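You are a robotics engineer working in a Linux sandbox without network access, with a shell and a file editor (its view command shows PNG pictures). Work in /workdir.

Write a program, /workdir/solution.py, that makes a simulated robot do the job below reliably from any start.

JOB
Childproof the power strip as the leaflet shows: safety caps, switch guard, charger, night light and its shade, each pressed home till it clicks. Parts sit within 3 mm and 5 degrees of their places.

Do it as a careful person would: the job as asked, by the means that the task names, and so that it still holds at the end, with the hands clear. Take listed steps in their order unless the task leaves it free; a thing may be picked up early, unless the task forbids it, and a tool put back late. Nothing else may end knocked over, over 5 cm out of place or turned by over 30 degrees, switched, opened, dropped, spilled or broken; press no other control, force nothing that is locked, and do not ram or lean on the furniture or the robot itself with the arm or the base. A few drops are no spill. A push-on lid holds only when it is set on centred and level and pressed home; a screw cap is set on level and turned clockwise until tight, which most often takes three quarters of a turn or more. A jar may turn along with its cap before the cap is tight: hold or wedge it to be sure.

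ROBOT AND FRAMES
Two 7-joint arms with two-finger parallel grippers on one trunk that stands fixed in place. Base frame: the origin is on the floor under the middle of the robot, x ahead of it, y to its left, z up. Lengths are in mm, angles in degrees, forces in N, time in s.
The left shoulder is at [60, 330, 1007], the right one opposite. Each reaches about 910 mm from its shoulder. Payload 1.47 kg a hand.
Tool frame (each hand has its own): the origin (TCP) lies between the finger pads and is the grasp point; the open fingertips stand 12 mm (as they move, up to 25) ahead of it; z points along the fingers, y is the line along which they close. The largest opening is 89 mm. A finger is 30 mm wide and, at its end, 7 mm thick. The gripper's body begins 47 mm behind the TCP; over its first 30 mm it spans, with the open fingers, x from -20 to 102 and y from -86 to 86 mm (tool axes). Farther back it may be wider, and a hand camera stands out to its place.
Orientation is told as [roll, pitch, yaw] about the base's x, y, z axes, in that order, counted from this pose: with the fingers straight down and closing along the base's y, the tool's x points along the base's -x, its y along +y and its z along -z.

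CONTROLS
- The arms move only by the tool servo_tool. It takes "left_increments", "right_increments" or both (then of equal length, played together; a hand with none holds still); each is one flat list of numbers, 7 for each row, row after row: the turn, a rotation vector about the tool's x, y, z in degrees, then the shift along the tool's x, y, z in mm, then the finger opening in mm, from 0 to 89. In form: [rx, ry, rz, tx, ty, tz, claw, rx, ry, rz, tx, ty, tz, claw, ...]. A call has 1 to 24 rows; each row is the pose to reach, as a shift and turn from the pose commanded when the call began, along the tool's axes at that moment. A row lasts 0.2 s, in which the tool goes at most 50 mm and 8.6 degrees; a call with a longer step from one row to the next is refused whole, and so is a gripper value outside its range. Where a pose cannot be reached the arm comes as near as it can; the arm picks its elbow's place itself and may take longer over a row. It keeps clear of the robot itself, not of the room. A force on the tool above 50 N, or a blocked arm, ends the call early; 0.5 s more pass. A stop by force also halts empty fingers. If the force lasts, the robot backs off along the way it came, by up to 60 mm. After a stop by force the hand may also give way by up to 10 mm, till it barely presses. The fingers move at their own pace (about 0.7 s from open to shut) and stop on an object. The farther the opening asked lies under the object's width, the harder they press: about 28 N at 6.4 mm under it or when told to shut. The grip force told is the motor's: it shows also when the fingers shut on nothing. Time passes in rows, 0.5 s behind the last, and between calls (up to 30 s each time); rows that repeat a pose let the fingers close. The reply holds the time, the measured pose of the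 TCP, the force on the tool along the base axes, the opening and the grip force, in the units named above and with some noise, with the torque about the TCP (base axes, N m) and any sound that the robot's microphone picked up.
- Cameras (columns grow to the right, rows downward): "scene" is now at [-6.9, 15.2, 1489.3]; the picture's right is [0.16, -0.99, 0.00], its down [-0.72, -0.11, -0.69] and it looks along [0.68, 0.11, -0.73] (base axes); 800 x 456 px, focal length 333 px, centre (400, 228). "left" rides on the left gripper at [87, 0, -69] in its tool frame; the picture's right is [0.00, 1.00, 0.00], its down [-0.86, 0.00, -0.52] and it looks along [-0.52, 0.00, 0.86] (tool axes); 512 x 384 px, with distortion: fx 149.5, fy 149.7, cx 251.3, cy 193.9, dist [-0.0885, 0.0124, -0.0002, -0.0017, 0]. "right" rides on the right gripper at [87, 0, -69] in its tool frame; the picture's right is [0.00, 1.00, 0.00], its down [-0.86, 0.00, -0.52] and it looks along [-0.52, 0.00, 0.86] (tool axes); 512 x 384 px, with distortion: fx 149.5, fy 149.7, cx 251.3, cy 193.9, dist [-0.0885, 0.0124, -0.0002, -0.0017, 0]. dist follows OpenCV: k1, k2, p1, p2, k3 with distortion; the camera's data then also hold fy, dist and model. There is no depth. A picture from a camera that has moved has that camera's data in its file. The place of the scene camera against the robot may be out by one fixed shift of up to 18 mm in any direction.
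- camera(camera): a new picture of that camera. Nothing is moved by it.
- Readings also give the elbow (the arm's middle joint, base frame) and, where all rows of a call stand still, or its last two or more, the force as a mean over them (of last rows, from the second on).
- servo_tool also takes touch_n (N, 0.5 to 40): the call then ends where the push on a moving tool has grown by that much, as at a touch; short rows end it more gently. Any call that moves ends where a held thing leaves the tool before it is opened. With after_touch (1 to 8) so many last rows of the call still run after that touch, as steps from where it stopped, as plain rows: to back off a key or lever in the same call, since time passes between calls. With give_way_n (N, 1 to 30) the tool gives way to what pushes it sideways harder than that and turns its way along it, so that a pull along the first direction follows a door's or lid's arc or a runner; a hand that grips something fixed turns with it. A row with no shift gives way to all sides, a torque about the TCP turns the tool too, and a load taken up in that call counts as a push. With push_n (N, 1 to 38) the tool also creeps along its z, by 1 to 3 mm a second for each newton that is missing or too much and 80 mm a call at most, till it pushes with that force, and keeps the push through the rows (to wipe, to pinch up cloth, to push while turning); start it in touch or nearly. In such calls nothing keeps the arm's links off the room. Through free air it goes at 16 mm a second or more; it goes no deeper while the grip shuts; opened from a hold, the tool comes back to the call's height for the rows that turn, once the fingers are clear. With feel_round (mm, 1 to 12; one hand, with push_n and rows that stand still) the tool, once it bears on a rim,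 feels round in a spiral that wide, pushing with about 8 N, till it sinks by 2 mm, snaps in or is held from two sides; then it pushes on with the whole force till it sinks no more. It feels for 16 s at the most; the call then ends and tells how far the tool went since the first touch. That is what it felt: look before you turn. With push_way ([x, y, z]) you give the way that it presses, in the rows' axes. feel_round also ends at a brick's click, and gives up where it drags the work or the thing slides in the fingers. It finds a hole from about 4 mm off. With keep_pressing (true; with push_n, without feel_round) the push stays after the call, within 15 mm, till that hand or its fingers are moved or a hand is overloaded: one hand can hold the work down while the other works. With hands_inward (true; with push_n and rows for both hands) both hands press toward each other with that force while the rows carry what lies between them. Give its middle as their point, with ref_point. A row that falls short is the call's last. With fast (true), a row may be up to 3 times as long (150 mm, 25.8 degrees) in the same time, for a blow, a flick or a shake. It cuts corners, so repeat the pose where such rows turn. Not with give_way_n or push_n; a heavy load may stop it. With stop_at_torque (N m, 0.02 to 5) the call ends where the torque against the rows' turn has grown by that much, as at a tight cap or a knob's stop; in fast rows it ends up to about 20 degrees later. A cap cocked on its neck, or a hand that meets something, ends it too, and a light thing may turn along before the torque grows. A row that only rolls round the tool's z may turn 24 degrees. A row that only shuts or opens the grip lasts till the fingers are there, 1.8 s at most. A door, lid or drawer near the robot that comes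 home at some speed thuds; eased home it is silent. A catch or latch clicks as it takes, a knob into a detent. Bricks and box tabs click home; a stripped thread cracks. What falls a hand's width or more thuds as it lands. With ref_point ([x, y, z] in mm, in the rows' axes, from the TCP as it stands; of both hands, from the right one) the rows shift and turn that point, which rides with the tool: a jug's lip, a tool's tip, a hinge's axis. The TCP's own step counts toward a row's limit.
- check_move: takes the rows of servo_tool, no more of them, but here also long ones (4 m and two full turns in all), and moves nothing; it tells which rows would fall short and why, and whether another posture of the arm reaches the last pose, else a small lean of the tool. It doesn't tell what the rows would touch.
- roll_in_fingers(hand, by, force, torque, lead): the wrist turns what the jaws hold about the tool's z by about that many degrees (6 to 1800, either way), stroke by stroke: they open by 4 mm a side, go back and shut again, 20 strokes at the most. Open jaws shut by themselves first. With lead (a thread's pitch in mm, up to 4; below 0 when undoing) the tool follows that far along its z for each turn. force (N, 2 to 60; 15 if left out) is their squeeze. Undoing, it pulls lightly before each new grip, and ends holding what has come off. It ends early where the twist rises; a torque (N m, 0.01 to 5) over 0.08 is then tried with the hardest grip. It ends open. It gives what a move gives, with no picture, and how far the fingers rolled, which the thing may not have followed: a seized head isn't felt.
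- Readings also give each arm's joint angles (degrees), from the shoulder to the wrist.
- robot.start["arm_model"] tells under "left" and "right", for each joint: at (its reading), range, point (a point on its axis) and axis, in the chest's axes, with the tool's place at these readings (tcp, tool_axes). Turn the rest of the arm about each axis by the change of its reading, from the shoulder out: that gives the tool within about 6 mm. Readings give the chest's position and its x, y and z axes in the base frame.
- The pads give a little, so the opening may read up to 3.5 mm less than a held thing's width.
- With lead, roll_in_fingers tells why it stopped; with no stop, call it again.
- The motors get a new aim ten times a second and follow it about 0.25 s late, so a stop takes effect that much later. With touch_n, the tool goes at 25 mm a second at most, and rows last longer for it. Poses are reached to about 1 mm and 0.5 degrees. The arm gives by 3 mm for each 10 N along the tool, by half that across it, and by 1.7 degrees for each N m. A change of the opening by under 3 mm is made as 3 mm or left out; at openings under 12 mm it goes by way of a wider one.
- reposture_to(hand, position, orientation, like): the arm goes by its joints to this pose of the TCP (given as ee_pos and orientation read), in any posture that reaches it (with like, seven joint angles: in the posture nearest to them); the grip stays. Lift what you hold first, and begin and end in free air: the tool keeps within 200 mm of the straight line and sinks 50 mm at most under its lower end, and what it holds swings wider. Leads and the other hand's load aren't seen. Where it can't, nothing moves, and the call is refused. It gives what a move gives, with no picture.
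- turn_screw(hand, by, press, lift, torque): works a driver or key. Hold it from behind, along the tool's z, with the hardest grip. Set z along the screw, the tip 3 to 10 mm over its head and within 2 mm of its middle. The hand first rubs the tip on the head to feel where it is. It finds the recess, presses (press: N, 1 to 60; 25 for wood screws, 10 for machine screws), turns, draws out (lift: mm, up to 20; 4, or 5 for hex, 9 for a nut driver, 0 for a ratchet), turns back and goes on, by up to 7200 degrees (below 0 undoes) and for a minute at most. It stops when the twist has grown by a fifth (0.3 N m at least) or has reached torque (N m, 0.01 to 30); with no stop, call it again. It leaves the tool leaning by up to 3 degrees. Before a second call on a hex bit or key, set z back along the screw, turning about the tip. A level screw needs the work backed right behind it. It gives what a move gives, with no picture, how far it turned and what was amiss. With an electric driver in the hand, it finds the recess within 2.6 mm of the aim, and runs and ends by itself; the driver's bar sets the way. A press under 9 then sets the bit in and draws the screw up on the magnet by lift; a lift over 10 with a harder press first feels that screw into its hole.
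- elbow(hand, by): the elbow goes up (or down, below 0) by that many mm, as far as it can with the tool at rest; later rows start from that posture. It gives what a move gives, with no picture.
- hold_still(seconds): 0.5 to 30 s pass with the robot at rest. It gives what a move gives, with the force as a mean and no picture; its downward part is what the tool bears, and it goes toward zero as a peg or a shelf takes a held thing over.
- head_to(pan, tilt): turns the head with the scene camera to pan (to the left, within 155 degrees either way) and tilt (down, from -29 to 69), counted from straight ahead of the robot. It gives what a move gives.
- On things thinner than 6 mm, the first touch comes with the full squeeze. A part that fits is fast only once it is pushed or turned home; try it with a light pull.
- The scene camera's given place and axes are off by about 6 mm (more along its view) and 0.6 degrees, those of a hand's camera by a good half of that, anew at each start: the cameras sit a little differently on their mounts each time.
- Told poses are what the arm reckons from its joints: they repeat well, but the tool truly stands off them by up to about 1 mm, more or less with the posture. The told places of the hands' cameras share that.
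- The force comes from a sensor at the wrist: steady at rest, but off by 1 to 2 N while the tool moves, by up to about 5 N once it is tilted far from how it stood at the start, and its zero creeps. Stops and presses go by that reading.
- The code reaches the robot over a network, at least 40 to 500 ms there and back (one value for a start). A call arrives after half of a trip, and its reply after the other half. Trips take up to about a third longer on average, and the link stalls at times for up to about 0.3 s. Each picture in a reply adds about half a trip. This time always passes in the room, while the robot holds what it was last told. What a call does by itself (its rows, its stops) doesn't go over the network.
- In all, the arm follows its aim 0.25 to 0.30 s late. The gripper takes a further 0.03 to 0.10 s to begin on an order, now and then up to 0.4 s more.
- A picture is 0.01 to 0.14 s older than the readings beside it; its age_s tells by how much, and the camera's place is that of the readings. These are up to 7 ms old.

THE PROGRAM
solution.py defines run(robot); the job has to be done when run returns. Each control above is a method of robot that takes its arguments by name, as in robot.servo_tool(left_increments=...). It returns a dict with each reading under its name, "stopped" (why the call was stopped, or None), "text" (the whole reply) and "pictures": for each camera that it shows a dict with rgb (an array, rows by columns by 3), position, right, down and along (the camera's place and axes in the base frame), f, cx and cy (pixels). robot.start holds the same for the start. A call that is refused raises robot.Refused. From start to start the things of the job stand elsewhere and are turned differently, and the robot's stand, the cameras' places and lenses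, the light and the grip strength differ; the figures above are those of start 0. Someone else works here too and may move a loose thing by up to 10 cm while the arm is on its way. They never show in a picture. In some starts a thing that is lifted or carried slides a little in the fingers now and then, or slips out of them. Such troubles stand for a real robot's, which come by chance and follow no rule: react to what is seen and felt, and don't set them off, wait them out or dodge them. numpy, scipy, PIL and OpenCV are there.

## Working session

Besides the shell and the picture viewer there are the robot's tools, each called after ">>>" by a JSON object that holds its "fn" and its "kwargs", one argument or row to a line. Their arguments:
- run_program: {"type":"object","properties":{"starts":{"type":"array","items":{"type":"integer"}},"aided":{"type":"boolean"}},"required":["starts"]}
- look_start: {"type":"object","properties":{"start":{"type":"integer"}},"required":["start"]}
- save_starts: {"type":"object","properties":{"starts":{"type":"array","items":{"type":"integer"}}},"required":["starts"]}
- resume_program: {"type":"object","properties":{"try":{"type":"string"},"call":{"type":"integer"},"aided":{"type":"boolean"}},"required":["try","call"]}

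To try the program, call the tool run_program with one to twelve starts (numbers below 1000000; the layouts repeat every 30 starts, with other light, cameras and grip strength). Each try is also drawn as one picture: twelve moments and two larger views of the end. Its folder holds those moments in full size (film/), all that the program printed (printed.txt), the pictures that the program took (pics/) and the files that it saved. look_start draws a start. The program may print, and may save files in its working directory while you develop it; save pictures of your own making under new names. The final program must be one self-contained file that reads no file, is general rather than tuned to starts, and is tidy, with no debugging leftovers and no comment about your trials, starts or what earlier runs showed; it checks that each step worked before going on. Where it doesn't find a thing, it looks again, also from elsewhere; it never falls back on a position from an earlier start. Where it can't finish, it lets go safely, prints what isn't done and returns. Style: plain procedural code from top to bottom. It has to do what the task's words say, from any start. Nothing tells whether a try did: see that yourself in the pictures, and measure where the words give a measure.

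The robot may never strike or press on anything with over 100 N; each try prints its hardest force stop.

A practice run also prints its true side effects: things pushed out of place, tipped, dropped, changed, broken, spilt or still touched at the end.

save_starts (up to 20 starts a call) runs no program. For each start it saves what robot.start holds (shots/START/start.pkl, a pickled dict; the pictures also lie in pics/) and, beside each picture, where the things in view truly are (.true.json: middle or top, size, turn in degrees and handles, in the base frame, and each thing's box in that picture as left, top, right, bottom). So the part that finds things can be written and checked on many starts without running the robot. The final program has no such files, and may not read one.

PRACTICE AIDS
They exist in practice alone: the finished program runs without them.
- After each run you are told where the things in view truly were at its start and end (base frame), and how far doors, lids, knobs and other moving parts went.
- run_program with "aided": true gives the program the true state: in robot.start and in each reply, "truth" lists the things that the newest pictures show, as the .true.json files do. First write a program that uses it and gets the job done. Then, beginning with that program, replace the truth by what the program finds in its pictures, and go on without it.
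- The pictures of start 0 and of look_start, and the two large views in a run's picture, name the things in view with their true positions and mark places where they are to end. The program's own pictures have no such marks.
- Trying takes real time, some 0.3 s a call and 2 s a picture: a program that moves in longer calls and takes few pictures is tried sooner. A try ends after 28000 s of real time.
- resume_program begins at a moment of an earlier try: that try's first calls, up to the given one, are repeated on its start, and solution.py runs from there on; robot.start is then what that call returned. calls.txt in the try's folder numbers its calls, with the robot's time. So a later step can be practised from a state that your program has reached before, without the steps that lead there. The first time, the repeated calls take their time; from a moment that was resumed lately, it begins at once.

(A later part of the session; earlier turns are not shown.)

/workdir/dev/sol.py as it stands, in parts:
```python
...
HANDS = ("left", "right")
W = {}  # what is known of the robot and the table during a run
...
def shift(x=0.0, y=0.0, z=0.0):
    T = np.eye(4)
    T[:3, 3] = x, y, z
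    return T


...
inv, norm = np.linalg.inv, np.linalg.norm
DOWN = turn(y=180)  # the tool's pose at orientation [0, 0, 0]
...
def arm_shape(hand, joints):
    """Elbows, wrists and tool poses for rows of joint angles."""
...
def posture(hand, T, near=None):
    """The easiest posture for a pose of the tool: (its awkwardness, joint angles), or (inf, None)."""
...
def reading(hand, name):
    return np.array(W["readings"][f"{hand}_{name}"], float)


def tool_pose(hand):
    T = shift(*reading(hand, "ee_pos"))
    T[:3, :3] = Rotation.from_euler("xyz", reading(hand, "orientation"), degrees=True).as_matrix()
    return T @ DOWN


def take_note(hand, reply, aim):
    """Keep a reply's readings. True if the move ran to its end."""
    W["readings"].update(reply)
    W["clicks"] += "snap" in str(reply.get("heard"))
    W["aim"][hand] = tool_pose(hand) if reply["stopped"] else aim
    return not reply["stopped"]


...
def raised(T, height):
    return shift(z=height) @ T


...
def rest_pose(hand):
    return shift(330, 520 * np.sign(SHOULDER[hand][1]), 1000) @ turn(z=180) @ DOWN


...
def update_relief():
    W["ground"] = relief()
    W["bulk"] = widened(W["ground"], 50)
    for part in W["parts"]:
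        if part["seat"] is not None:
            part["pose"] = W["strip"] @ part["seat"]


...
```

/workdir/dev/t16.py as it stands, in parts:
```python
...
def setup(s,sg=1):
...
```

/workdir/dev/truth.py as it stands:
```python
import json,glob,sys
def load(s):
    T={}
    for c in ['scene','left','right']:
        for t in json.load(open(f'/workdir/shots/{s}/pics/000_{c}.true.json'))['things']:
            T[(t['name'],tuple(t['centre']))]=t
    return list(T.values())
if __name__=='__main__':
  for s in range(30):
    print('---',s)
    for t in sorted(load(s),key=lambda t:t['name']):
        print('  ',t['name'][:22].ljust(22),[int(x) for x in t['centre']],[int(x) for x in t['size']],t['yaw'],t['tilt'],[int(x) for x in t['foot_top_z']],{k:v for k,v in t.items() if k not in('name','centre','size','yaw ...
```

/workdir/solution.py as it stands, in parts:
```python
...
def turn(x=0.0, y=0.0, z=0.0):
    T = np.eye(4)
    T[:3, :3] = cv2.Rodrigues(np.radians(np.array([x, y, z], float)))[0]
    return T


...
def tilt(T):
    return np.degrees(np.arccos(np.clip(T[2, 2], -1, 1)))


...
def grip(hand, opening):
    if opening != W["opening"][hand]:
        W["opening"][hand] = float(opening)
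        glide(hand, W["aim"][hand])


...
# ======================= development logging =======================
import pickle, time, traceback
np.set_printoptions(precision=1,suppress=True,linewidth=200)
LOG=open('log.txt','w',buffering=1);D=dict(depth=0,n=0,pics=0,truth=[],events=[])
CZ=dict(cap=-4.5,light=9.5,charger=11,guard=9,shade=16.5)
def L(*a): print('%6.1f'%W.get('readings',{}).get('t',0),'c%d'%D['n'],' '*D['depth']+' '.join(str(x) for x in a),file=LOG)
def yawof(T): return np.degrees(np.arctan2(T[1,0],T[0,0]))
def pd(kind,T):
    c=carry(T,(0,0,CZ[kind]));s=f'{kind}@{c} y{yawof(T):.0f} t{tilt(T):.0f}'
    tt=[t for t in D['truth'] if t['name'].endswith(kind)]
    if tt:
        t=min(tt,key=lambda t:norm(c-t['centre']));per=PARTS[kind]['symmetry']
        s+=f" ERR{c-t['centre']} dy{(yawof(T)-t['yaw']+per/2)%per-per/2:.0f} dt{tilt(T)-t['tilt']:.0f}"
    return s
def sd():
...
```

>>> {"fn": "run_program", "kwargs": {
  "starts": [2],
  "aided": true
}}

```text
start 2: the program ran to its end; ended at 1509 s after 999 calls; force stops 1, the hardest at 50 N; side effects: none; picture: runs/013_start2/film.png
truly, at the start (base frame, mm): power strip middle [620.0, 14.0, 767.0], turned 178.0 degrees; outlet safety cap middle [514.0, 214.0, 752.0], turned -156.0 degrees; outlet safety cap middle [569.0, 303.0, 761.0], turned 0.0 degrees; outlet safety cap middle [469.0, -112.0, 752.0], turned -8.0 degrees; outlet safety cap middle [592.0, -235.0, 761.0], turned 178.0 degrees; switch guard middle [707.0, -248.0, 775.0], turned -82.0 degrees; wall charger middle [673.0, -150.0, 777.0], turned -88.0 degrees; plug-in night light middle [649.0, 389.0, 775.0], turned -96.0 degrees; night light shade middle [684.0, 292.0, 782.0], turned -93.0 degrees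; left plug parts board middle [601.0, 347.0, 753.0], turned -93.0 degrees
truly, at the end (base frame, mm): power strip middle [619.0, 14.0, 767.0], turned 178.0 degrees; outlet safety cap middle [515.0, 200.0, 752.0], turned -153.0 degrees; outlet safety cap middle [539.0, 51.0, 781.0], turned 178.0 degrees; outlet safety cap middle [595.0, 49.0, 782.0], turned 178.0 degrees; outlet safety cap middle [592.0, -19.0, 781.0], turned 178.0 degrees; switch guard middle [704.0, 11.0, 795.0], turned 178.0 degrees; wall charger middle [536.0, -16.0, 798.0], turned 178.0 degrees; plug-in night light middle [649.0, 383.0, 775.0], turned -98.0 degrees; night light shade middle [648.0, -21.0, 803.0], turned -152.0 degrees; left plug parts board middle [602.0, 345.0, 753.0], turned -93.0 degrees
Not done: 1 cap
Not done: 1 light
Not done: 1 shade
calls 999 pics 171 cpu 107 fitted 5
```

```bash
cd /workdir; cut -c1-230 runs/013_start2/log.txt | head -120
```

```text
   0.0 c0 survey 
  23.9 c18  >find_strip 0.69
  61.8 c36  >calibrate (np.float64(1.0), 12)
  61.8 c36  >find_parts ['guard', '1.36 guard@[ 707.  -248.   774.6] y98 t0']
  61.8 c36  >find_parts ['shade', '1.40 shade@[683.8 291.6 783.1] y-2 t0']
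  61.8 c36  >find_parts ['light', '1.18 light@[649.1 388.7 775.1] y83 t0']
  61.8 c36  >find_parts ['charger', '0.66 charger@[ 673.1 -150.7  776.5] y-88 t0']
  61.8 c36  >find_parts ['cap', '1.27 cap@[569.6 303.2 761.8] y-0 t0', '1.26 cap@[ 592.4 -235.2  761.3] y178 t0', '1.24 cap@[514.9 213.9 752.2] y-157 t57', '0.77 cap@[ 468.7 -111.7  751.9] y-8 t57']
  61.8 c36 >survey strip [620.2  13.5 786.2] y177.6 true [620.0, 14.0] 178.0 boards 2 others 2
  61.8 c36 inspect cap
  82.6 c41 >inspect True cap@[569.1 302.8 761.5] y-0 t0 ERR[ 0.1 -0.2  0.5] dy-0 dt0 q0.81 sure True views 2
  82.6 c41 >plan GOAL left cost 1.6 lean 0>0 w34 to [539.7  50.9 786.2]
  82.6 c41 pick 
  90.3 c46  . servo l {'touch_n': 4} [569.1, 303.0, 792.5] [-0.1, -0.2, -90.5] F [ 0.1  0.1 -0.1] w 50.0   
  91.6 c46  >lower -0.0
  94.2 c48 >pick True cap@[569.1 302.9 761.5] y-1 t0 ERR[ 0.1 -0.1  0.5] dy-1 dt0 w 34.0
  94.2 c48 install [ 82. -34.   0.]
  98.0 c50  >relocate_strip 1.00 strip [619.9  13.2 786.2] y177.6 true [620.0, 14.0] 178.0
  98.0 c50  >check_hold believed cap@[539.5  50.7 826.3] y178 t0 ERR[-0.5  0.7  0.3] dy-0 dt0 || fit 0.55 cap@[539.4  49.4 826.4] y178 t1 ERR[-0.6 -0.6  0.4] dy-0 dt1
  99.3 c52  . servo l {'touch_n': 4} [539.4, 51.4, 825.6] [-0.1, -0.2, 87.7] F [ 1.3  0.3 -2. ] w 34.0   7 (left hand): the force on the tool changed by as much as was asked 
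 101.4 c52  >lower 13.8
 101.4 c53  . servo l {'push_n': 30, 'feel_round': 4} [539.7, 51.3, 812.6] [0.4, -0.3, 87.6] F [ 0.   0.6 -0.8] w 34.0 snap  15 (left hand): it sank and bears again, or is held from two sides [[0.1, 0.1, -11.5]]
 108.4 c55 >install True
 108.4 c55 inspect cap
 115.9 c60 >inspect True cap@[ 592.1 -235.8  761.4] y178 t0 ERR[ 0.1 -0.8  0.4] dy0 dt0 q0.88 sure True views 2
 115.9 c60 >plan GOAL right cost 1.7 lean 0>0 w34 to [592.5 -19.6 786.2]
 115.9 c60 pick 
 122.7 c65  . servo r {'touch_n': 4} [591.7, -236.3, 792.0] [-0.2, -0.3, -91.8] F [0.  0.4 0.2] w 50.0   
 124.2 c65  >lower -0.4
 127.2 c67 >pick True cap@[ 592.2 -235.8  761.4] y178 t0 ERR[ 0.2 -0.8  0.4] dy0 dt0 w 34.0
 127.2 c67 install [26. 34.  0.]
 129.4 c69  >relocate_strip 0.99 strip [620.2  13.3 786.2] y177.6 true [620.0, 14.0] 178.0
 129.4 c69  >check_hold believed cap@[592.2 -20.6 826.9] y178 t0 ERR[ 0.2 -0.6  1.9] dy-0 dt-1 || fit 0.63 cap@[592.2 -20.  825.9] y178 t1 ERR[0.2 0.  0.9] dy-0 dt-0
 131.5 c71  . servo r {'touch_n': 4} [592.8, -19.9, 832.0] [0.1, -0.4, -92.4] F [ 0.1 -0.2  0.3] w 34.0   5 (right hand): the force on the tool changed by as much as was asked 
 133.2 c71  >lower 20.4
 133.2 c72  . servo r {'push_n': 30, 'feel_round': 4} [593.0, -19.8, 817.7] [-0.5, -0.8, -92.4] F [0.9 0.  0.6] w 34.0   15 (right hand): it sank and bears again, or is held from two sides [[0.3, 0.3, -10.2]]
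 138.9 c74  press_on_top 
 141.2 c77   . servo r {'touch_n': 4} [593.5, -19.4, 825.9] [-0.6, -0.8, -92.4] F [-0.2 -0.1  1.2] w 0.0   15 (right hand): the force on the tool changed by as much as was asked 
 144.8 c77   >lower 6.1
 144.8 c78   . servo r {} [593.7, -19.2, 825.8] [-0.5, -0.7, -92.3] F [-2.  -1.3  5.5] w 0.0   
 145.7 c79   . servo r {} [593.5, -19.3, 825.7] [-0.2, -0.4, -92.3] F [-0.2 -0.5  7.9] w 0.0   
 146.7 c80   . servo r {} [593.5, -19.2, 825.6] [-0.1, -0.4, -92.3] F [-2.4 -2.1 13. ] w 0.0   
 147.6 c81   . servo r {} [593.4, -19.3, 825.6] [0.1, -0.4, -92.3] F [-2.3 -1.5 16.3] w 0.0   
 148.5 c82   . servo r {} [593.3, -19.3, 825.6] [0.4, -0.3, -92.3] F [ 0.   0.1 18.7] w 0.0   
 149.4 c83   . servo r {} [593.2, -19.3, 825.5] [0.5, -0.3, -92.4] F [-2.4 -1.6 23.8] w 0.0   
 150.4 c84   . servo r {} [593.1, -19.4, 825.4] [0.6, -0.1, -92.4] F [-1.3 -0.5 25.6] w 0.0   
 151.3 c85   . servo r {} [593.7, -19.7, 821.5] [0.5, 0.0, -92.3] F [0.3 0.6 0.2] w 0.0 snap  1 (right hand): the force on the tool passed its limit at 50 N (the readings are from after the stop) 
 154.3 c87  >press_on_top -0.3
 154.3 c87 >install True
 154.3 c87 inspect cap
 161.9 c93 >inspect True cap@[ 468.7 -112.5  752.3] y-9 t57 ERR[-0.3 -0.5  0.3] dy-1 dt0 q0.89 sure True views 2
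 161.9 c93 >plan GOAL right cost 3.8 lean 57>0 w36 to [595.6  48.4 786.2]
 161.9 c93 pick 
 170.6 c100  . servo r {'touch_n': 4} [443.4, -108.7, 769.3] [0.2, 57.0, 171.5] F [-0.2  0.4  0.6] w 52.1   
 172.9 c100  >lower 0.1
 175.2 c102 >pick True cap@[ 468.7 -112.5  752.3] y-9 t57 ERR[-0.3 -0.5  0.3] dy-1 dt0 w 35.9
 175.2 c102 install [ 26. -34.   0.]
 180.8 c105  >relocate_strip 0.89 strip [620.3  13.5 786.2] y177.6 true [620.0, 14.0] 178.0
 180.8 c105  >check_hold believed cap@[595.8  48.  826.8] y178 t0 ERR[-0.2 -0.  -0.2] dy-0 dt-1 || fit 0.49 cap@[596.4  48.  827.2] y178 t0 ERR[ 0.4 -0.   0.2] dy-0 dt-1
 182.1 c107  . servo r {'touch_n': 4} [594.4, 49.1, 825.2] [0.2, 0.1, -2.5] F [ 0.7  1.6 -2.1] w 35.9   7 (right hand): the force on the tool changed by as much as was asked 
 184.2 c107  >lower 13.8
 184.2 c108  . servo r {'push_n': 30, 'feel_round': 4} [594.6, 49.0, 812.2] [0.4, 0.4, -2.5] F [-0.3  1.  -0.6] w 35.9 snap  15 (right hand): it sank and bears again, or is held from two sides [[0.0, -0.3, -11.6]]
 191.0 c110 >install True
 191.0 c110 inspect cap
 202.1 c117 >inspect True cap@[514.4 213.5 751.8] y-156 t57 ERR[ 0.4 -0.5 -0.2] dy-0 dt0 q0.88 sure True views 2
 202.1 c117 >plan GOAL left cost 3.6 lean 57>0 w36 to [651.7  46.2 786.2]
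 202.1 c117 pick 
 210.7 c124  . servo l {'touch_n': 4} [490.8, 203.5, 768.9] [0.0, 56.9, -156.2] F [1.4 0.7 0.6] w 52.1   
 213.0 c124  >lower 0.3
 215.3 c126 >pick True cap@[514.4 213.6 751.8] y-156 t57 ERR[ 0.4 -0.4 -0.2] dy-0 dt0 w 35.9
 215.3 c126 install [-30. -34.   0.]
 216.6 c128  REFUSED reposture_to it found no way there; nothing moved
 216.6 c128  >swing no way left [652.1  46.1 857.7]
 216.6 c129  REFUSED reposture_to it found no way there; nothing moved
 216.6 c129  >swing no way left [ 330.  520. 1000.]
 218.3 c131  REFUSED reposture_to it found no way there; nothing moved
 218.3 c131  >swing no way left [ 330.  520. 1000.]
 218.3 c132  REFUSED reposture_to it found no way there; nothing moved
 218.3 c132  >swing no way left [652.1  46.1 857.7]
 218.3 c132  >travel FAILED left [652.1  46.1 857.7] at [ 401.5  229.8 1038.3]
 218.3 c132 >install False
 218.3 c132 put_down 
 221.5 c135  . servo l {'touch_n': 3} [490.9, 202.9, 768.8] [-0.3, 56.9, -156.4] F [1.6 1.  1.1] w 35.9   
 224.4 c135  >lower -0.2
 226.7 c137 inspect cap
 236.3 c144 >inspect True cap@[515.3 212.6 751.7] y-156 t57 ERR[ 0.3 -0.4 -0.3] dy-0 dt0 q0.86 sure True views 2
 236.3 c144 >plan GOAL left cost 3.6 lean 57>0 w36 to [651.7  46.2 786.2]
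 236.3 c144 pick 
 244.8 c151  . servo l {'touch_n': 4} [492.1, 202.0, 768.4] [-0.3, 56.9, -156.5] F [1.4 0.7 0.5] w 51.6   
 247.2 c151  >lower -0.1
 249.6 c153 >pick True cap@[515.3 212.7 751.7] y-156 t57 ERR[ 0.3 -0.3 -0.3] dy-0 dt0 w 35.9
 249.6 c153 install [-30. -34.   0.]
 251.0 c155  REFUSED reposture_to it found no way there; nothing moved
 251.0 c155  >swing no way left [651.6  46.2 857.4]
 251.0 c156  REFUSED reposture_to it found no way there; nothing moved
 251.0 c156  >swing no way left [ 330.  520. 1000.]
 252.7 c158  REFUSED reposture_to it found no way there; nothing moved
 252.7 c158  >swing no way left [ 330.  520. 1000.]
 252.7 c159  REFUSED reposture_to it found no way there; nothing moved
 252.7 c159  >swing no way left [651.6  46.2 857.4]
 252.7 c159  >travel FAILED left [651.6  46.2 857.4] at [ 401.8  228.3 1038.7]
 252.7 c159 >install False
 252.7 c159 put_down 
 255.9 c162  . servo l {'touch_n': 3} [491.9, 201.9, 769.6] [0.2, 57.1, -156.0] F [1.1 0.3 2.2] w 35.9   
 258.9 c162  >lower 1.2
 261.1 c164 inspect cap
 270.6 c171 >inspect True cap@[515.9 211.5 751.8] y-157 t57 ERR[-0.1 -0.5 -0.2] dy-1 dt0 q0.82 sure True views 2
 270.6 c171 >plan GOAL left cost 3.6 lean 57>0 w36 to [651.7  46.2 786.2]
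 270.6 c171 pick 
 279.0 c178  . servo l {'touch_n': 4} [492.2, 201.1, 768.4] [-0.4, 57.2, -156.9] F [1.6 0.6 0.3] w 52.1   
 281.4 c178  >lower -0.2
 283.6 c180 >pick True cap@[515.9 211.6 751.8] y-157 t57 ERR[-0.1 -0.4 -0.2] dy-1 dt0 w 35.9
 283.6 c180 install [-30. -34.   0.]
 285.0 c182  REFUSED reposture_to it found no way there; nothing moved
 285.0 c182  >swing no way left [651.6  46.2 857.6]
 285.0 c183  REFUSED reposture_to it found no way there; nothing moved
 285.0 c183  >swing no way left [ 330.  520. 1000.]
 286.8 c185  REFUSED reposture_to it found no way there; nothing moved
 286.8 c185  >swing no way left [ 330.  520. 1000.]
 286.8 c186  REFUSED reposture_to it found no way there; nothing moved
```

```bash
cd /workdir; awk '$1>470' runs/013_start2/log.txt | grep -v "REFUSED\|no way" | cut -c1-210 | head -110; sed -n 120,132p runs/013_start2/calls.txt | cut -c1-400
```

```text
 473.2 c330 >inspect True cap@[516.  205.8 751.9] y-155 t57 ERR[ 1.  -0.2 -0.1] dy-1 dt0 q0.81 sure True views 2
 473.2 c330 >plan GOAL left cost 3.6 lean 57>0 w36 to [651.7  46.2 786.2]
 473.2 c330 pick 
 481.8 c337  . servo l {'touch_n': 4} [491.9, 195.1, 768.9] [-0.1, 57.0, -154.9] F [1.4 0.5 0.6] w 52.1   
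 484.1 c337  >lower 0.2
 486.3 c339 >pick True cap@[516.  205.9 751.9] y-155 t57 ERR[ 1.  -0.1 -0.1] dy-1 dt0 w 35.9
 486.3 c339 install [-30. -34.   0.]
 489.3 c345  >travel FAILED left [651.7  46.2 858.2] at [420.9 217.4 978.4]
 489.3 c345 >install False
 489.3 c345 put_down 
 492.3 c348  . servo l {'touch_n': 3} [492.2, 194.6, 769.1] [-0.2, 57.1, -155.0] F [1.3 0.6 0.3] w 35.9   
 495.2 c348  >lower 0.0
 497.4 c350 inspect cap
 505.5 c356 >inspect True cap@[515.9 204.8 751.9] y-155 t57 ERR[-0.1 -1.2 -0.1] dy-1 dt0 q0.86 sure True views 2
 505.5 c356 >plan GOAL left cost 3.6 lean 57>0 w36 to [651.7  46.2 786.2]
 505.5 c356 pick 
 514.0 c363  . servo l {'touch_n': 4} [492.7, 194.0, 768.5] [0.0, 56.9, -154.8] F [1.4 0.4 0.6] w 52.1   
 516.4 c363  >lower -0.2
 518.6 c365 >pick True cap@[515.9 204.9 751.9] y-155 t57 ERR[-0.1 -1.1 -0.1] dy-1 dt0 w 35.9
 518.6 c365 install [-30. -34.   0.]
 521.6 c371  >travel FAILED left [651.7  46.2 857.5] at [420.4 216.1 978.7]
 521.6 c371 >install False
 521.6 c371 put_down 
 524.6 c374  . servo l {'touch_n': 3} [492.9, 193.7, 768.7] [0.0, 57.1, -154.7] F [1.7 0.9 0.9] w 35.9   
 527.6 c374  >lower 0.0
 530.4 c376 inspect cap
 538.5 c382 >inspect True cap@[516.5 204.1 752. ] y-154 t57 ERR[ 0.5 -0.9 -0. ] dy-0 dt0 q0.89 sure True views 2
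 538.5 c382 >plan GOAL left cost 3.6 lean 57>0 w36 to [651.7  46.2 786.2]
 538.5 c382 pick 
 546.9 c389  . servo l {'touch_n': 4} [493.2, 193.2, 768.9] [-0.2, 57.0, -154.7] F [1.1 0.7 0.7] w 51.6   
 549.2 c389  >lower 0.1
 551.7 c391 >pick True cap@[516.5 204.2 752. ] y-154 t57 ERR[ 0.5 -0.8 -0. ] dy-0 dt0 w 35.9
 551.7 c391 install [-30. -34.   0.]
 554.6 c397  >travel FAILED left [651.8  46.2 857.6] at [421.  215.9 978.9]
 554.6 c397 >install False
 554.6 c397 put_down 
 557.7 c400  . servo l {'touch_n': 3} [493.3, 193.2, 771.9] [-0.1, 57.2, -154.4] F [1.3 0.7 1. ] w 35.9   11 (left hand): the force on the tool changed by as much as was asked 
 560.7 c400  >lower 3.0
 563.0 c402 inspect cap
 571.4 c408 >inspect True cap@[515.2 203.  751.7] y-154 t57 ERR[ 0.2 -1.  -0.3] dy-0 dt0 q0.88 sure True views 2
 571.4 c408 >plan GOAL left cost 3.6 lean 57>0 w36 to [651.7  46.2 786.2]
 571.4 c408 pick 
 580.0 c415  . servo l {'touch_n': 4} [492.1, 192.2, 768.6] [0.0, 56.9, -154.1] F [1.1 0.5 0.4] w 51.6   
 582.3 c415  >lower 0.1
 585.1 c417 >pick True cap@[515.2 203.1 751.7] y-154 t57 ERR[ 0.2 -0.9 -0.3] dy-0 dt0 w 35.9
 585.1 c417 install [-30. -34.   0.]
 588.1 c423  >travel FAILED left [651.8  46.2 857.5] at [ 403.1  219.9 1038.3]
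 588.1 c423 >install False
 588.1 c423 put_down 
 591.4 c426  . servo l {'touch_n': 3} [492.1, 191.3, 771.8] [0.1, 56.7, -153.9] F [1.3 0.6 0.9] w 35.9   11 (left hand): the force on the tool changed by as much as was asked 
 594.5 c426  >lower 3.2
 596.8 c428 inspect cap
 605.2 c434 >inspect True cap@[514.2 201.  751.7] y-154 t57 ERR[ 0.2 -1.  -0.3] dy-0 dt0 q0.87 sure True views 2
 605.2 c434 >plan GOAL left cost 3.6 lean 57>0 w36 to [651.7  46.2 786.2]
 605.2 c434 pick 
 614.0 c441  . servo l {'touch_n': 4} [491.5, 190.2, 768.4] [0.2, 57.0, -154.0] F [1.4 0.8 0.4] w 52.1   
 616.3 c441  >lower -0.1
 618.5 c443 >pick True cap@[514.2 201.1 751.7] y-154 t57 ERR[ 0.2 -0.9 -0.3] dy-0 dt0 w 35.9
 618.5 c443 install [-30. -34.   0.]
 621.6 c449  >travel FAILED left [651.9  46.2 857.1] at [ 402.2  218.6 1037.9]
 621.6 c449 >install False
 621.6 c449 put_down 
 624.8 c452  . servo l {'touch_n': 3} [491.2, 189.7, 768.4] [-0.4, 57.2, -154.4] F [1.4 0.6 0.2] w 35.9   
 627.8 c452  >lower 0.0
 630.0 c454 inspect cap
 638.3 c460 >inspect True cap@[514.3 200.4 751.9] y-154 t57 ERR[ 0.3 -0.6 -0.1] dy0 dt0 q0.87 sure True views 2
 638.3 c460 >plan GOAL left cost 3.6 lean 57>0 w36 to [651.7  46.2 786.2]
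 638.3 c460 pick 
 646.7 c467  . servo l {'touch_n': 4} [491.0, 189.5, 768.8] [0.0, 56.8, -153.7] F [1.7 0.5 0.3] w 52.1   
 649.0 c467  >lower 0.1
 651.9 c469 >pick True cap@[514.3 200.4 751.9] y-154 t57 ERR[ 0.3 -0.6 -0.1] dy0 dt0 w 35.9
 651.9 c469 install [-30. -34.   0.]
 654.8 c475  >travel FAILED left [651.8  46.2 857.8] at [419.8 212.  978.6]
 654.8 c475 >install False
 654.8 c475 put_down 
 657.8 c478  . servo l {'touch_n': 3} [491.1, 189.1, 769.3] [0.3, 56.7, -153.7] F [1.8 0.6 0.4] w 35.9   
 660.7 c478  >lower 0.4
 663.0 c480 inspect cap
 671.1 c486 >inspect True cap@[514.9 199.8 751.7] y-154 t57 ERR[ 0.9 -0.2 -0.3] dy-0 dt0 q0.92 sure True views 2
 671.1 c486 >plan GOAL left cost 3.6 lean 57>0 w36 to [651.7  46.2 786.2]
 671.1 c486 pick 
 679.9 c493  . servo l {'touch_n': 4} [491.2, 188.7, 768.4] [0.1, 57.0, -154.1] F [1.6 0.9 0.4] w 52.1   
 682.2 c493  >lower -0.1
 685.6 c495 >pick True cap@[514.9 199.8 751.7] y-154 t57 ERR[ 0.9 -0.2 -0.3] dy-0 dt0 w 35.9
 685.6 c495 install [-30. -34.   0.]
 688.4 c501  >travel FAILED left [651.4  46.2 857.7] at [419.8 211.9 978.3]
 688.4 c501 >install False
 688.4 c501 put_down 
 691.4 c504  . servo l {'touch_n': 3} [491.2, 188.7, 768.4] [-0.1, 57.1, -154.1] F [1.6 1.  1. ] w 35.9   
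 694.3 c504  >lower 0.1
 696.6 c506 inspect cap
 704.7 c512 >inspect True cap@[514.8 199.4 751.7] y-154 t57 ERR[-0.2 -0.6 -0.3] dy-1 dt0 q0.91 sure True views 2
 704.7 c512 >plan GOAL left cost 3.6 lean 57>0 w36 to [651.7  46.2 786.2]
 704.7 c512 pick 
 713.2 c519  . servo l {'touch_n': 4} [491.3, 188.2, 768.7] [0.1, 56.9, -153.7] F [1.6 0.8 0.7] w 52.1   
 715.7 c519  >lower 0.2
 718.4 c521 >pick True cap@[514.8 199.5 751.7] y-154 t57 ERR[-0.2 -0.5 -0.3] dy-1 dt0 w 35.9
 718.4 c521 install [-30. -34.   0.]
 721.3 c527  >travel FAILED left [651.7  46.2 857.9] at [420.2 211.2 978.4]
 721.3 c527 >install False
 721.3 c527 put_down 
 724.4 c530  . servo l {'touch_n': 3} [491.3, 188.1, 768.5] [-0.3, 57.2, -153.9] F [1.  0.7 1.2] w 35.9   
 727.3 c530  >lower -0.2
 729.6 c532 inspect guard
 740.5 c538 >inspect True guard@[ 706.8 -248.5  774.9] y98 t0 ERR[-0.2 -0.5 -0.1] dy0 dt0 q0.89 sure True views 2
 740.5 c538 >plan GOAL right cost 2.6 lean 15>15 w38 to [705.2   9.8 786.2]
 740.5 c538 pick 
 747.9 c544  . servo r {'touch_n': 4} [708.0, -254.5, 795.0] [-0.1, 15.1, -81.9] F [-0.1  0.9  0.1] w 53.7   
 749.4 c544  >lower -0.1
 752.4 c546 >pick True guard@[ 706.9 -248.4  774.9] y98 t0 ERR[-0.1 -0.4 -0.1] dy0 dt0 w 38.1
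120 208.0 s servo_tool
121 209.4 s servo_tool
122 209.6 s camera
123 210.7 s servo_tool
124 213.0 s servo_tool
125 214.1 s servo_tool
126 215.3 s servo_tool
127 216.6 s servo_tool
128 218.3 s servo_tool
129 220.6 s reposture_to
130 221.5 s servo_tool
131 224.4 s servo_tool
132 225.6 s servo_tool
```

```bash
cd /workdir; awk '$1>752' runs/013_start2/log.txt | cut -c1-200 | head -75; ls runs/013_start2 | head; python - <<'E'
import sys;sys.path.insert(0,'dev')
from t16 import *
setup(2)
T=shift(490.8,203.5,830);T[:3,:3]=Rotation.from_euler('xyz',[0,57,-156.2],degrees=True).as_matrix();T=T@DOWN
c,q=posture('left',T);print(c,q,arm_shape('left',q[None])[:2]);print(posture('left',rest_pose('left')))
E
```

```text
 752.4 c546 >pick True guard@[ 706.9 -248.4  774.9] y98 t0 ERR[-0.1 -0.4 -0.1] dy0 dt0 w 38.1
 752.4 c546 install [-85.   0.   0.]
 756.9 c549  >relocate_strip 0.89 strip [619.9  13.6 786.2] y177.8 true [620.0, 14.0] 178.0
 756.9 c549  >check_hold believed guard@[705.4  10.  830.9] y-3 t0 ERR[-1.6 -0.   1.9] dy0 dt-2 || fit 0.95 guard@[706.5   9.9 829. ] y-3 t1 ERR[-0.5 -0.1  0. ] dy0 dt-1
 758.4 c551  . servo r {'touch_n': 4} [698.0, 10.3, 824.9] [-0.1, 15.2, 177.5] F [-0.5  1.4 -0.3] w 38.1   5 (right hand): the force on the tool changed by as much as was asked 
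 760.1 c551  >lower 10.3
 760.1 c552  . servo r {} [698.2, 10.5, 825.0] [-0.2, 15.3, 177.5] F [-2.8  0.4  3.8] w 38.1   
 761.0 c553  . servo r {} [697.7, 10.8, 824.7] [-0.2, 15.5, 177.4] F [-2.7  0.8  6.1] w 38.1   
 763.0 c555  . servo r {} [697.2, 10.5, 818.4] [-0.3, 15.5, 177.4] F [-0.4  0.6  6.4] w 38.1   
 763.9 c556  . servo r {} [697.3, 10.7, 818.0] [-0.4, 15.6, 177.5] F [-2.3  0.2  9.5] w 38.1   
 764.9 c557  . servo r {} [697.1, 10.9, 818.0] [-0.5, 16.0, 177.3] F [-0.6  0.2 12.3] w 38.1   
 765.8 c558  . servo r {} [697.1, 10.9, 817.9] [-0.6, 16.1, 177.4] F [-2.6 -0.3 15.7] w 38.1   
 766.7 c559  . servo r {} [697.0, 10.8, 817.9] [-0.6, 16.3, 177.3] F [-1.2  0.2 15.9] w 38.1   
 767.6 c560  . servo r {} [697.0, 10.8, 817.8] [-0.6, 16.3, 177.3] F [-2.6 -0.5 18.3] w 38.1   
 768.5 c561  . servo r {} [696.8, 10.7, 817.9] [-0.7, 16.5, 177.3] F [-0.5  1.2 18.3] w 38.1   
 769.5 c562  . servo r {} [696.8, 10.7, 817.9] [-0.7, 16.5, 177.3] F [-0.7  1.1 19.7] w 38.1   
 774.0 c565  press_on_top 
 776.3 c568   . servo r {'touch_n': 4} [713.0, 10.2, 832.9] [-0.7, 16.2, 177.5] F [-0.5  1.1  1. ] w 0.0   15 (right hand): the force on the tool changed by as much as was asked 
 780.4 c568   >lower 2.8
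 780.4 c569   . servo r {} [713.1, 10.2, 832.9] [-0.7, 16.3, 177.5] F [-1.7  0.5  3.6] w 0.0   
 781.3 c570   . servo r {} [713.0, 10.1, 832.8] [-0.9, 16.5, 177.4] F [-1.   1.2  6.3] w 0.0   
 782.3 c571   . servo r {} [712.9, 10.1, 832.8] [-1.0, 16.7, 177.4] F [-1.   1.   8.9] w 0.0   
 783.4 c572   . servo r {} [713.0, 10.1, 832.7] [-1.0, 16.7, 177.3] F [-2.7 -0.1 12.3] w 0.0   
 784.3 c573   . servo r {} [712.9, 10.0, 832.7] [-1.2, 16.9, 177.3] F [-2.5  0.3 14.8] w 0.0   
 785.3 c574   . servo r {} [712.8, 10.0, 832.6] [-1.3, 17.1, 177.3] F [-1.9 -0.1 17.5] w 0.0   
 786.2 c575   . servo r {} [712.6, 9.9, 832.6] [-1.5, 17.3, 177.3] F [-1.3  0.8 19.9] w 0.0   
 787.1 c576   . servo r {} [712.5, 9.8, 832.6] [-1.6, 17.5, 177.2] F [-1.3  0.3 22.8] w 0.0   
 788.1 c577   . servo r {} [712.5, 9.8, 832.5] [-1.7, 17.7, 177.2] F [-1.   0.  25.7] w 0.0   
 789.0 c578   . servo r {} [712.2, 9.3, 831.4] [-1.7, 17.7, 177.2] F [-2.3 -0.1 28.2] w 0.0 snap  
 792.5 c580  >press_on_top -0.7
 792.5 c580 >install True
 792.5 c580 inspect charger
 799.9 c586 >inspect True charger@[ 672.7 -150.8  776.7] y-88 t0 ERR[-0.3 -0.8 -0.3] dy0 dt0 q0.52 sure True views 2
 799.9 c586 >plan GOAL right cost 1.3 lean 0>0 w40 to [536.6 -17.2 786.2]
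 799.9 c586 pick 
 809.2 c592  . servo r {'touch_n': 4} [672.4, -150.7, 792.2] [-0.2, -0.1, -87.9] F [0.2 1.4 0.2] w 55.9   
 811.7 c592  >lower 0.5
 814.8 c594 >pick True charger@[ 672.7 -150.6  776.7] y-88 t0 ERR[-0.3 -0.6 -0.3] dy0 dt0 w 40.0
 814.8 c594 install [82. 34.  0.]
 819.1 c597  >relocate_strip 0.93 strip [619.9  13.2 786.2] y177.5 true [620.0, 14.0] 178.0
 819.1 c597  >check_hold believed charger@[536.5 -17.4 842.4] y178 t0 ERR[-0.5  0.6 -0.6] dy-0 dt0 || fit 0.46 charger@[536.5 -17.4 842.4] y178 t0 ERR[-0.5  0.6 -0.6] dy-0 dt0
 820.4 c599  . servo r {'touch_n': 4} [535.7, -16.8, 825.0] [0.0, 0.0, 177.4] F [ 0.4  2.4 -2.5] w 40.0   7 (right hand): the force on the tool changed by as much as was asked 
 822.5 c599  >lower 13.2
 822.5 c600  . servo r {'push_n': 30, 'feel_round': 4} [535.4, -16.1, 815.9] [0.4, 0.0, 177.7] F [-1.2  1.5 -1. ] w 40.0   15 (right hand): it sank and bears again, or is held from two sides [[-0.1, 0
 831.1 c602  press_on_top 
 833.3 c605   . servo r {'touch_n': 4} [537.1, -17.0, 856.4] [0.4, 0.0, 177.7] F [-0.3  1.   0.7] w 0.0   15 (right hand): the force on the tool changed by as much as was asked 
 837.0 c605   >lower 5.6
 837.0 c606   . servo r {} [537.2, -16.9, 856.4] [0.4, 0.1, 177.7] F [-2.1 -0.3  5.2] w 0.0   
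 837.9 c607   . servo r {} [537.0, -17.0, 856.4] [0.1, 0.3, 177.7] F [0.  0.8 8.3] w 0.0   
 838.8 c608   . servo r {} [537.0, -17.0, 856.3] [0.2, 0.3, 177.7] F [-1.8 -0.5 12.9] w 0.0   
 839.8 c609   . servo r {} [536.9, -17.1, 856.3] [0.0, 0.4, 177.7] F [-1.7  0.3 16.6] w 0.0   
 840.7 c610   . servo r {} [536.7, -17.1, 856.3] [-0.1, 0.6, 177.7] F [-2.2 -0.7 21. ] w 0.0   
 841.6 c611   . servo r {} [536.3, -17.6, 853.4] [-0.2, 0.9, 177.7] F [-0.5  0.6 19.5] w 0.0 snap  
 844.8 c613  >press_on_top 0.6
 844.8 c613 >install True
 844.8 c613 inspect light
 853.2 c619  >find_parts ['light', '1.24 light@[648.5 389.6 772.7] y83 t0']
 858.3 c621 >inspect True light@[648.2 387.2 774.6] y-6 t1 ERR[-0.8 -1.8 -0.4] dy90 dt1 q0.43 sure True views 2
 858.3 c621 >plan GOAL left cost 1.7 lean 1>0 w44 to [648.4 -22.  786.2]
 858.3 c621 pick 
 864.7 c626  . servo l {'touch_n': 4} [648.6, 387.4, 792.6] [0.5, 0.5, 173.8] F [ 0.5 -0.2  0. ] w 59.9   
 867.1 c626  >lower -0.0
 870.3 c628 >pick True light@[648.3 387.4 774.6] y-6 t1 ERR[-0.7 -1.6 -0.4] dy90 dt1 w 42.1
 870.3 c628 install [-30.  34.   0.]
 875.2 c631  >relocate_strip 0.86 strip [620.   13.7 786.2] y177.6 true [620.0, 14.0] 178.0
 875.2 c631  >check_hold believed light@[648.5 -22.4 840.7] y178 t0 ERR[ 0.5 -0.4  1.7] dy90 dt-1 || fit 0.53 light@[648.4 -22.4 838. ] y178 t0 ERR[ 0.4 -0.4 -1. ] dy90 dt-1
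 876.5 c633  . servo l {'touch_n': 4} [647.8, -21.9, 834.6] [-0.1, -0.3, -2.3] F [ 0.4 -0.1  0.5] w 42.1   4 (left hand): the force on the tool changed by as much as was asked 
 878.1 c633  >lower 21.9
 878.1 c634  . servo l {'push_n': 30, 'feel_round': 4} [638.6, -25.0, 834.3] [1.2, -2.5, -2.9] F [0.  0.  0.4] w 42.1   15 (left hand): it sank and bears again, or is held from two sides [[-10.1, -2.7
 890.4 c636  >relocate_strip 0.89 strip [620.   13.7 786.2] y177.6 true [620.0, 14.0] 178.0
 890.4 c636  >check_hold believed light@[639.7 -25.1 840.7] y177 t3 ERR[-0.3 -0.1  1.7] dy90 dt-0 || fit 0.52 light@[639.9 -25.  838.6] y177 t3 ERR[-0.1 -0.  -0.4] dy90 dt-0
 891.9 c638  . servo l {'touch_n': 4} [648.5, -21.7, 834.5] [0.1, -0.3, 0.7] F [ 0.2 -0.4  0.6] w 42.1   5 (left hand): the force on the tool changed by as much as was asked 
 893.5 c638  >lower 21.8
 893.5 c639  . servo l {'push_n': 30, 'feel_round': 4} [638.8, -27.3, 834.4] [0.8, -0.7, -0.2] F [-2.7  0.9 10.3] w 42.1   [[-10.3, -5.0, -0.2]]
 905.1 c641  >relocate_strip 0.92 strip [620.1  14.2 786.2] y177.6 true [620.0, 14.0] 178.0
calls.txt
film
film.png
log.txt
pics
printed.txt
solution.py
views.pkl
3.876138584657932 [ 15.54  36.88  32.59 140.3   71.73 -72.07 -15.  ] (array([[ 255.93,  246.16, 1214.82]]), array([[272.77,  85.84, 902.85]]))
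(np.float64(2.061647292889255), array([  9.23, -36.58, -35.8 , 137.43, -21.19,  74.67, -15.  ]))
```

```bash
cd /workdir; cat dev/sol.py > solution.py; cat >> solution.py <<'E'
np.set_printoptions(precision=1,suppress=True,linewidth=200)
def run(robot):
    W.update(robot=robot, readings=dict(robot.start), clicks=0, held=None, table=740.0, strip=None, boards=[], others=[], parts=[])
    W["aim"] = {hand: tool_pose(hand) for hand in HANDS};W["opening"] = {hand: 0.0 for hand in HANDS};update_relief()
    h='left'
    def attempt(T,like=True):
        now=reading(h,'joint angles');end=posture(h,T,now)[1]
        e,w,t=arm_shape(h,np.linspace(now,end,21));p=t[:,:3,3];a,b=p[0],p[-1];u=(b-a)/norm(b-a)
        s=np.clip((p-a)@u,0,norm(b-a));dev=norm(p-a-s[:,None]*u,axis=1).max()
        print('from',now,'to',end,'dev',round(dev),'sink',round(min(a[2],b[2])-p[:,2].min()),'elbow',reading(h,'elbow'),'wrist',w[0])
        try:
            r=robot.reposture_to(hand=h,position=T[:3,3].tolist(),orientation=Rotation.from_matrix((T@DOWN)[:3,:3]).as_euler('xyz',degrees=True).tolist(),**(dict(like=end.tolist()) if like else {}))
            take_note(h,r,T);print('  ok',reading(h,'joint angles'),r['t']);return True
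        except robot.Refused as x: print('  ',x)
    T0=W['aim'][h]
    attempt(rest_pose(h)) or attempt(rest_pose(h),False)
    for T in (raised(T0,30),shift(60,0,30)@T0,shift(120,100,80)@T0,rest_pose(h)): attempt(T)
E
```

```text
(no output)
```

>>> {"fn": "resume_program", "kwargs": {
  "try": "013_start2",
  "call": 127
}}

```text
start 2: the program ran to its end; ended at 221 s after 6 calls; force stops 1, the hardest at 50 N; side effects: strip cover1 is still touched; picture: runs/014_start2/film.png
truly, at the start (base frame, mm): power strip middle [620.0, 14.0, 767.0], turned 178.0 degrees; outlet safety cap middle [514.0, 214.0, 752.0], turned -156.0 degrees; outlet safety cap middle [569.0, 303.0, 761.0], turned 0.0 degrees; outlet safety cap middle [469.0, -112.0, 752.0], turned -8.0 degrees; outlet safety cap middle [592.0, -235.0, 761.0], turned 178.0 degrees; switch guard middle [707.0, -248.0, 775.0], turned -82.0 degrees; wall charger middle [673.0, -150.0, 777.0], turned -88.0 degrees; plug-in night light middle [649.0, 389.0, 775.0], turned -96.0 degrees; night light shade middle [684.0, 292.0, 782.0], turned -93.0 degrees; left plug parts board middle [601.0, 347.0, 753.0], turned -93.0 degrees
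truly, at the end (base frame, mm): power strip middle [620.0, 14.0, 767.0], turned 178.0 degrees; outlet safety cap middle [603.0, 322.0, 1003.0], turned -156.0 degrees; outlet safety cap middle [539.0, 51.0, 782.0], turned 178.0 degrees; outlet safety cap middle [595.0, 49.0, 782.0], turned 178.0 degrees; outlet safety cap middle [593.0, -19.0, 781.0], turned 178.0 degrees; switch guard middle [707.0, -248.0, 775.0], turned -82.0 degrees; wall charger middle [673.0, -150.0, 777.0], turned -88.0 degrees; plug-in night light middle [649.0, 389.0, 775.0], turned -96.0 degrees; night light shade middle [684.0, 292.0, 782.0], turned -93.0 degrees; left plug parts board middle [601.0, 347.0, 753.0], turned -93.0 degrees; power strip leaflet middle [935.0, 117.0, 873.0], turned -90.0 degrees
from [ 34.6   8.5  18.2 144.6  93.8 -57.1 -32.7] to [  3.6 -34.5 -31.7 137.7 -18.1  73.4 -18. ] dev 144 sink 0 elbow [ 127.   264.1 1289.1] wrist [ 254.3   76.8 1021. ]
   it found no way there; nothing moved
from [ 34.6   8.5  18.2 144.6  93.8 -57.1 -32.7] to [  3.6 -34.5 -31.7 137.7 -18.1  73.4 -18. ] dev 144 sink 0 elbow [ 127.   264.1 1289.1] wrist [ 254.3   76.8 1021. ]
   it found no way there; nothing moved
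from [ 34.6   8.5  18.2 144.6  93.8 -57.1 -32.7] to [ 41.5 -24.4  -7.2 154.5 -81.9  48.6 117. ] dev 225 sink 26 elbow [ 127.   264.1 1289.1] wrist [ 254.3   76.8 1021. ]
   it found no way there; nothing moved
from [ 34.6   8.5  18.2 144.6  93.8 -57.1 -32.7] to [  3.7  13.9  43.3 132.6  91.1 -59.9 -45. ] dev 4 sink 0 elbow [ 127.   264.1 1289.1] wrist [ 254.3   76.8 1021. ]
  ok [  5.2  13.6  41.7 132.5  91.5 -59.5 -45.3] 218.7
from [  5.2  13.6  41.7 132.5  91.5 -59.5 -45.3] to [-48.8  21.2  82.9 127.7  83.4 -59.3 -63. ] dev 13 sink 0 elbow [ 164.  286. 1282.] wrist [ 324.5   67.2 1059.7]
  ok [-47.7  18.   80.6 127.7  85.1 -56.3 -62.9] 220.6
from [-47.7  18.   80.6 127.7  85.1 -56.3 -62.9] to [  3.6 -34.5 -31.7 137.7 -18.1  73.4 -18. ] dev 78 sink 0 elbow [ 165.   368.1 1283.1] wrist [ 399.5  159.5 1126.1]
   it found no way there; nothing moved
```

```bash
cd /workdir; python - <<'E'
s=open('solution.py').read()
s=s[:s.index("    T0=W['aim'][h]")]+'''    def to(q):
        T=arm_shape(h,q[None])[2][0]
        try:
            r=robot.reposture_to(hand=h,position=T[:3,3].tolist(),orientation=Rotation.from_matrix((T@DOWN)[:3,:3]).as_euler('xyz',degrees=True).tolist(),like=q.tolist())
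            take_note(h,r,T);print('  ok',q,reading(h,'joint angles'),T[:3,3],round(180-tilt(T)),r['t']);return True
        except robot.Refused as x: print('  NO',q,T[:3,3],round(180-tilt(T)))
    a=reading(h,'joint angles');b=np.array([3.6,-34.5,-31.7,137.7,-18.1,73.4,-18.])
    for f in np.linspace(1,.1,10):
        if to(a+f*(b-a)): break
    to(b);to(a);to(b)
    for f in (.25,.5,.75,1): to(a+f*(b-a))
'''
open('solution.py','w').write(s)
E
```

```text
(no output)
```

>>> {"fn": "resume_program", "kwargs": {
  "try": "013_start2",
  "call": 127
}}

```text
start 2: the program ran to its end; ended at 229 s after 15 calls; force stops 0; side effects: strip cover1 is still touched; picture: runs/015_start2/film.png
truly, at the start (base frame, mm): power strip middle [620.0, 14.0, 767.0], turned 178.0 degrees; outlet safety cap middle [514.0, 214.0, 752.0], turned -156.0 degrees; outlet safety cap middle [569.0, 303.0, 761.0], turned 0.0 degrees; outlet safety cap middle [469.0, -112.0, 752.0], turned -8.0 degrees; outlet safety cap middle [592.0, -235.0, 761.0], turned 178.0 degrees; switch guard middle [707.0, -248.0, 775.0], turned -82.0 degrees; wall charger middle [673.0, -150.0, 777.0], turned -88.0 degrees; plug-in night light middle [649.0, 389.0, 775.0], turned -96.0 degrees; night light shade middle [684.0, 292.0, 782.0], turned -93.0 degrees; left plug parts board middle [601.0, 347.0, 753.0], turned -93.0 degrees
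truly, at the end (base frame, mm): power strip middle [620.0, 14.0, 767.0], turned 178.0 degrees; outlet safety cap middle [330.0, 520.0, 969.0], turned -179.0 degrees; outlet safety cap middle [539.0, 51.0, 782.0], turned 178.0 degrees; outlet safety cap middle [595.0, 49.0, 782.0], turned 178.0 degrees; outlet safety cap middle [593.0, -19.0, 781.0], turned 178.0 degrees; switch guard middle [707.0, -248.0, 775.0], turned -82.0 degrees; wall charger middle [673.0, -150.0, 777.0], turned -88.0 degrees; plug-in night light middle [649.0, 389.0, 775.0], turned -96.0 degrees; night light shade middle [684.0, 292.0, 782.0], turned -93.0 degrees; left plug parts board middle [601.0, 347.0, 753.0], turned -93.0 degrees
  NO [  3.6 -34.5 -31.7 137.7 -18.1  73.4 -18. ] [329.8 520.4 999.9] 0
  NO [  6.7 -30.2 -26.7 138.4  -6.9  60.4 -19.5] [ 410.   458.1 1005.2] 11
  NO [  9.8 -25.9 -21.7 139.1   4.3  47.3 -20.9] [ 474.4  393.4 1012.7] 22
  NO [ 12.9 -21.6 -16.7 139.8  15.5  34.2 -22.4] [ 523.   332.9 1019.6] 31
  NO [ 16.  -17.3 -11.7 140.5  26.7  21.2 -23.9] [ 556.5  281.2 1022.7] 39
  NO [ 19.1 -13.   -6.8 141.1  37.8   8.1 -25.4] [ 575.7  241.1 1019.6] 46
  NO [ 22.2  -8.7  -1.8 141.8  49.   -4.9 -26.8] [ 580.8  213.7 1009.1] 50
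  ok [ 25.3  -4.4   3.2 142.5  60.2 -18.  -28.3] [ 22.4  -4.6   5.8 143.1  58.  -17.8 -26.3] [571.5 198.7 992.1] 53 219.7
  NO [  3.6 -34.5 -31.7 137.7 -18.1  73.4 -18. ] [329.8 520.4 999.9] 0
  ok [ 34.6   8.5  18.2 144.6  93.8 -57.1 -32.7] [ 33.    8.6  19.9 144.9  93.4 -57.5 -32.2] [459.3 211.2 939.6] 57 221.6
  NO [  3.6 -34.5 -31.7 137.7 -18.1  73.4 -18. ] [329.8 520.4 999.9] 0
  ok [ 26.9  -2.2   5.7 142.9  65.8 -24.5 -29. ] [ 22.   -2.   10.8 142.6  66.7 -24.6 -29.5] [561.3 195.4 982. ] 54 223.4
  ok [ 19.1 -13.   -6.8 141.1  37.8   8.1 -25.4] [ 18.6 -13.   -6.2 141.1  38.4   8.2 -25.7] [ 575.7  241.1 1019.6] 46 224.9
  ok [ 11.4 -23.8 -19.2 139.4   9.9  40.8 -21.7] [ 10.8 -23.6 -18.7 139.3  10.7  40.9 -22.5] [ 500.6  362.3 1016.4] 27 227.3
  ok [  3.6 -34.5 -31.7 137.7 -18.1  73.4 -18. ] [  3.7 -34.7 -31.7 137.8 -18.1  73.3 -17.8] [329.8 520.4 999.9] 0 228.8
```

```bash
cd /workdir; python - <<'E'
s=open('solution.py').read()
s=s[:s.index("    a=reading(h,'joint angles');b=")].replace("print('  ok',q,reading(h,'joint angles'),T[:3,3],round(180-tilt(T)),r['t']);","").replace("print('  NO',q,T[:3,3],round(180-tilt(T)))","pass")+'''    import pickle
    rng=np.random.default_rng(1);out=[]
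    for i in range(300):
        if i==170: grip(h,60)
        while True:
            T=shift(rng.uniform(450,720),rng.uniform(0,500),rng.uniform(930,1000))@turn(z=rng.uniform(0,360))@turn(y=rng.uniform(0,60))@turn(z=rng.choice([0,180]))@DOWN
            a=reading(h,'joint angles');c,q=posture(h,T,a)
            if c<7: break
        if rng.random()<.4: q=a+(q-a)*rng.uniform(.2,.7)
        if arm_shape(h,q[None])[2][0,2,3]<900: continue
        ok=to(q);out.append((i,a,q,bool(ok),reading(h,'joint angles'),float(reading(h,'grip_width')),W['readings']['t']))
    pickle.dump(out,open('out.pkl','wb'))
'''
open('solution.py','w').write(s)
E
```

```text
(no output)
```

>>> {"fn": "resume_program", "kwargs": {
  "try": "013_start2",
  "call": 127
}}

```text
start 2: the program ran to its end; ended at 957 s after 296 calls; force stops 0; side effects: none; picture: runs/016_start2/film.png
truly, at the start (base frame, mm): power strip middle [620.0, 14.0, 767.0], turned 178.0 degrees; outlet safety cap middle [514.0, 214.0, 752.0], turned -156.0 degrees; outlet safety cap middle [569.0, 303.0, 761.0], turned 0.0 degrees; outlet safety cap middle [469.0, -112.0, 752.0], turned -8.0 degrees; outlet safety cap middle [592.0, -235.0, 761.0], turned 178.0 degrees; switch guard middle [707.0, -248.0, 775.0], turned -82.0 degrees; wall charger middle [673.0, -150.0, 777.0], turned -88.0 degrees; plug-in night light middle [649.0, 389.0, 775.0], turned -96.0 degrees; night light shade middle [684.0, 292.0, 782.0], turned -93.0 degrees; left plug parts board middle [601.0, 347.0, 753.0], turned -93.0 degrees
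truly, at the end (base frame, mm): power strip middle [620.0, 14.0, 767.0], turned 178.0 degrees; outlet safety cap middle [585.0, 146.0, 752.0], turned 67.0 degrees; outlet safety cap middle [539.0, 51.0, 782.0], turned 178.0 degrees; outlet safety cap middle [595.0, 49.0, 782.0], turned 178.0 degrees; outlet safety cap middle [593.0, -19.0, 781.0], turned 178.0 degrees; switch guard middle [707.0, -248.0, 775.0], turned -82.0 degrees; wall charger middle [673.0, -150.0, 777.0], turned -88.0 degrees; plug-in night light middle [649.0, 389.0, 775.0], turned -96.0 degrees; night light shade middle [684.0, 292.0, 782.0], turned -93.0 degrees; left plug parts board middle [601.0, 347.0, 753.0], turned -93.0 degrees; power strip leaflet middle [935.0, 117.0, 873.0], turned -90.0 degrees; right plug parts board middle [625.0, -192.0, 753.0], turned -94.0 degrees
```

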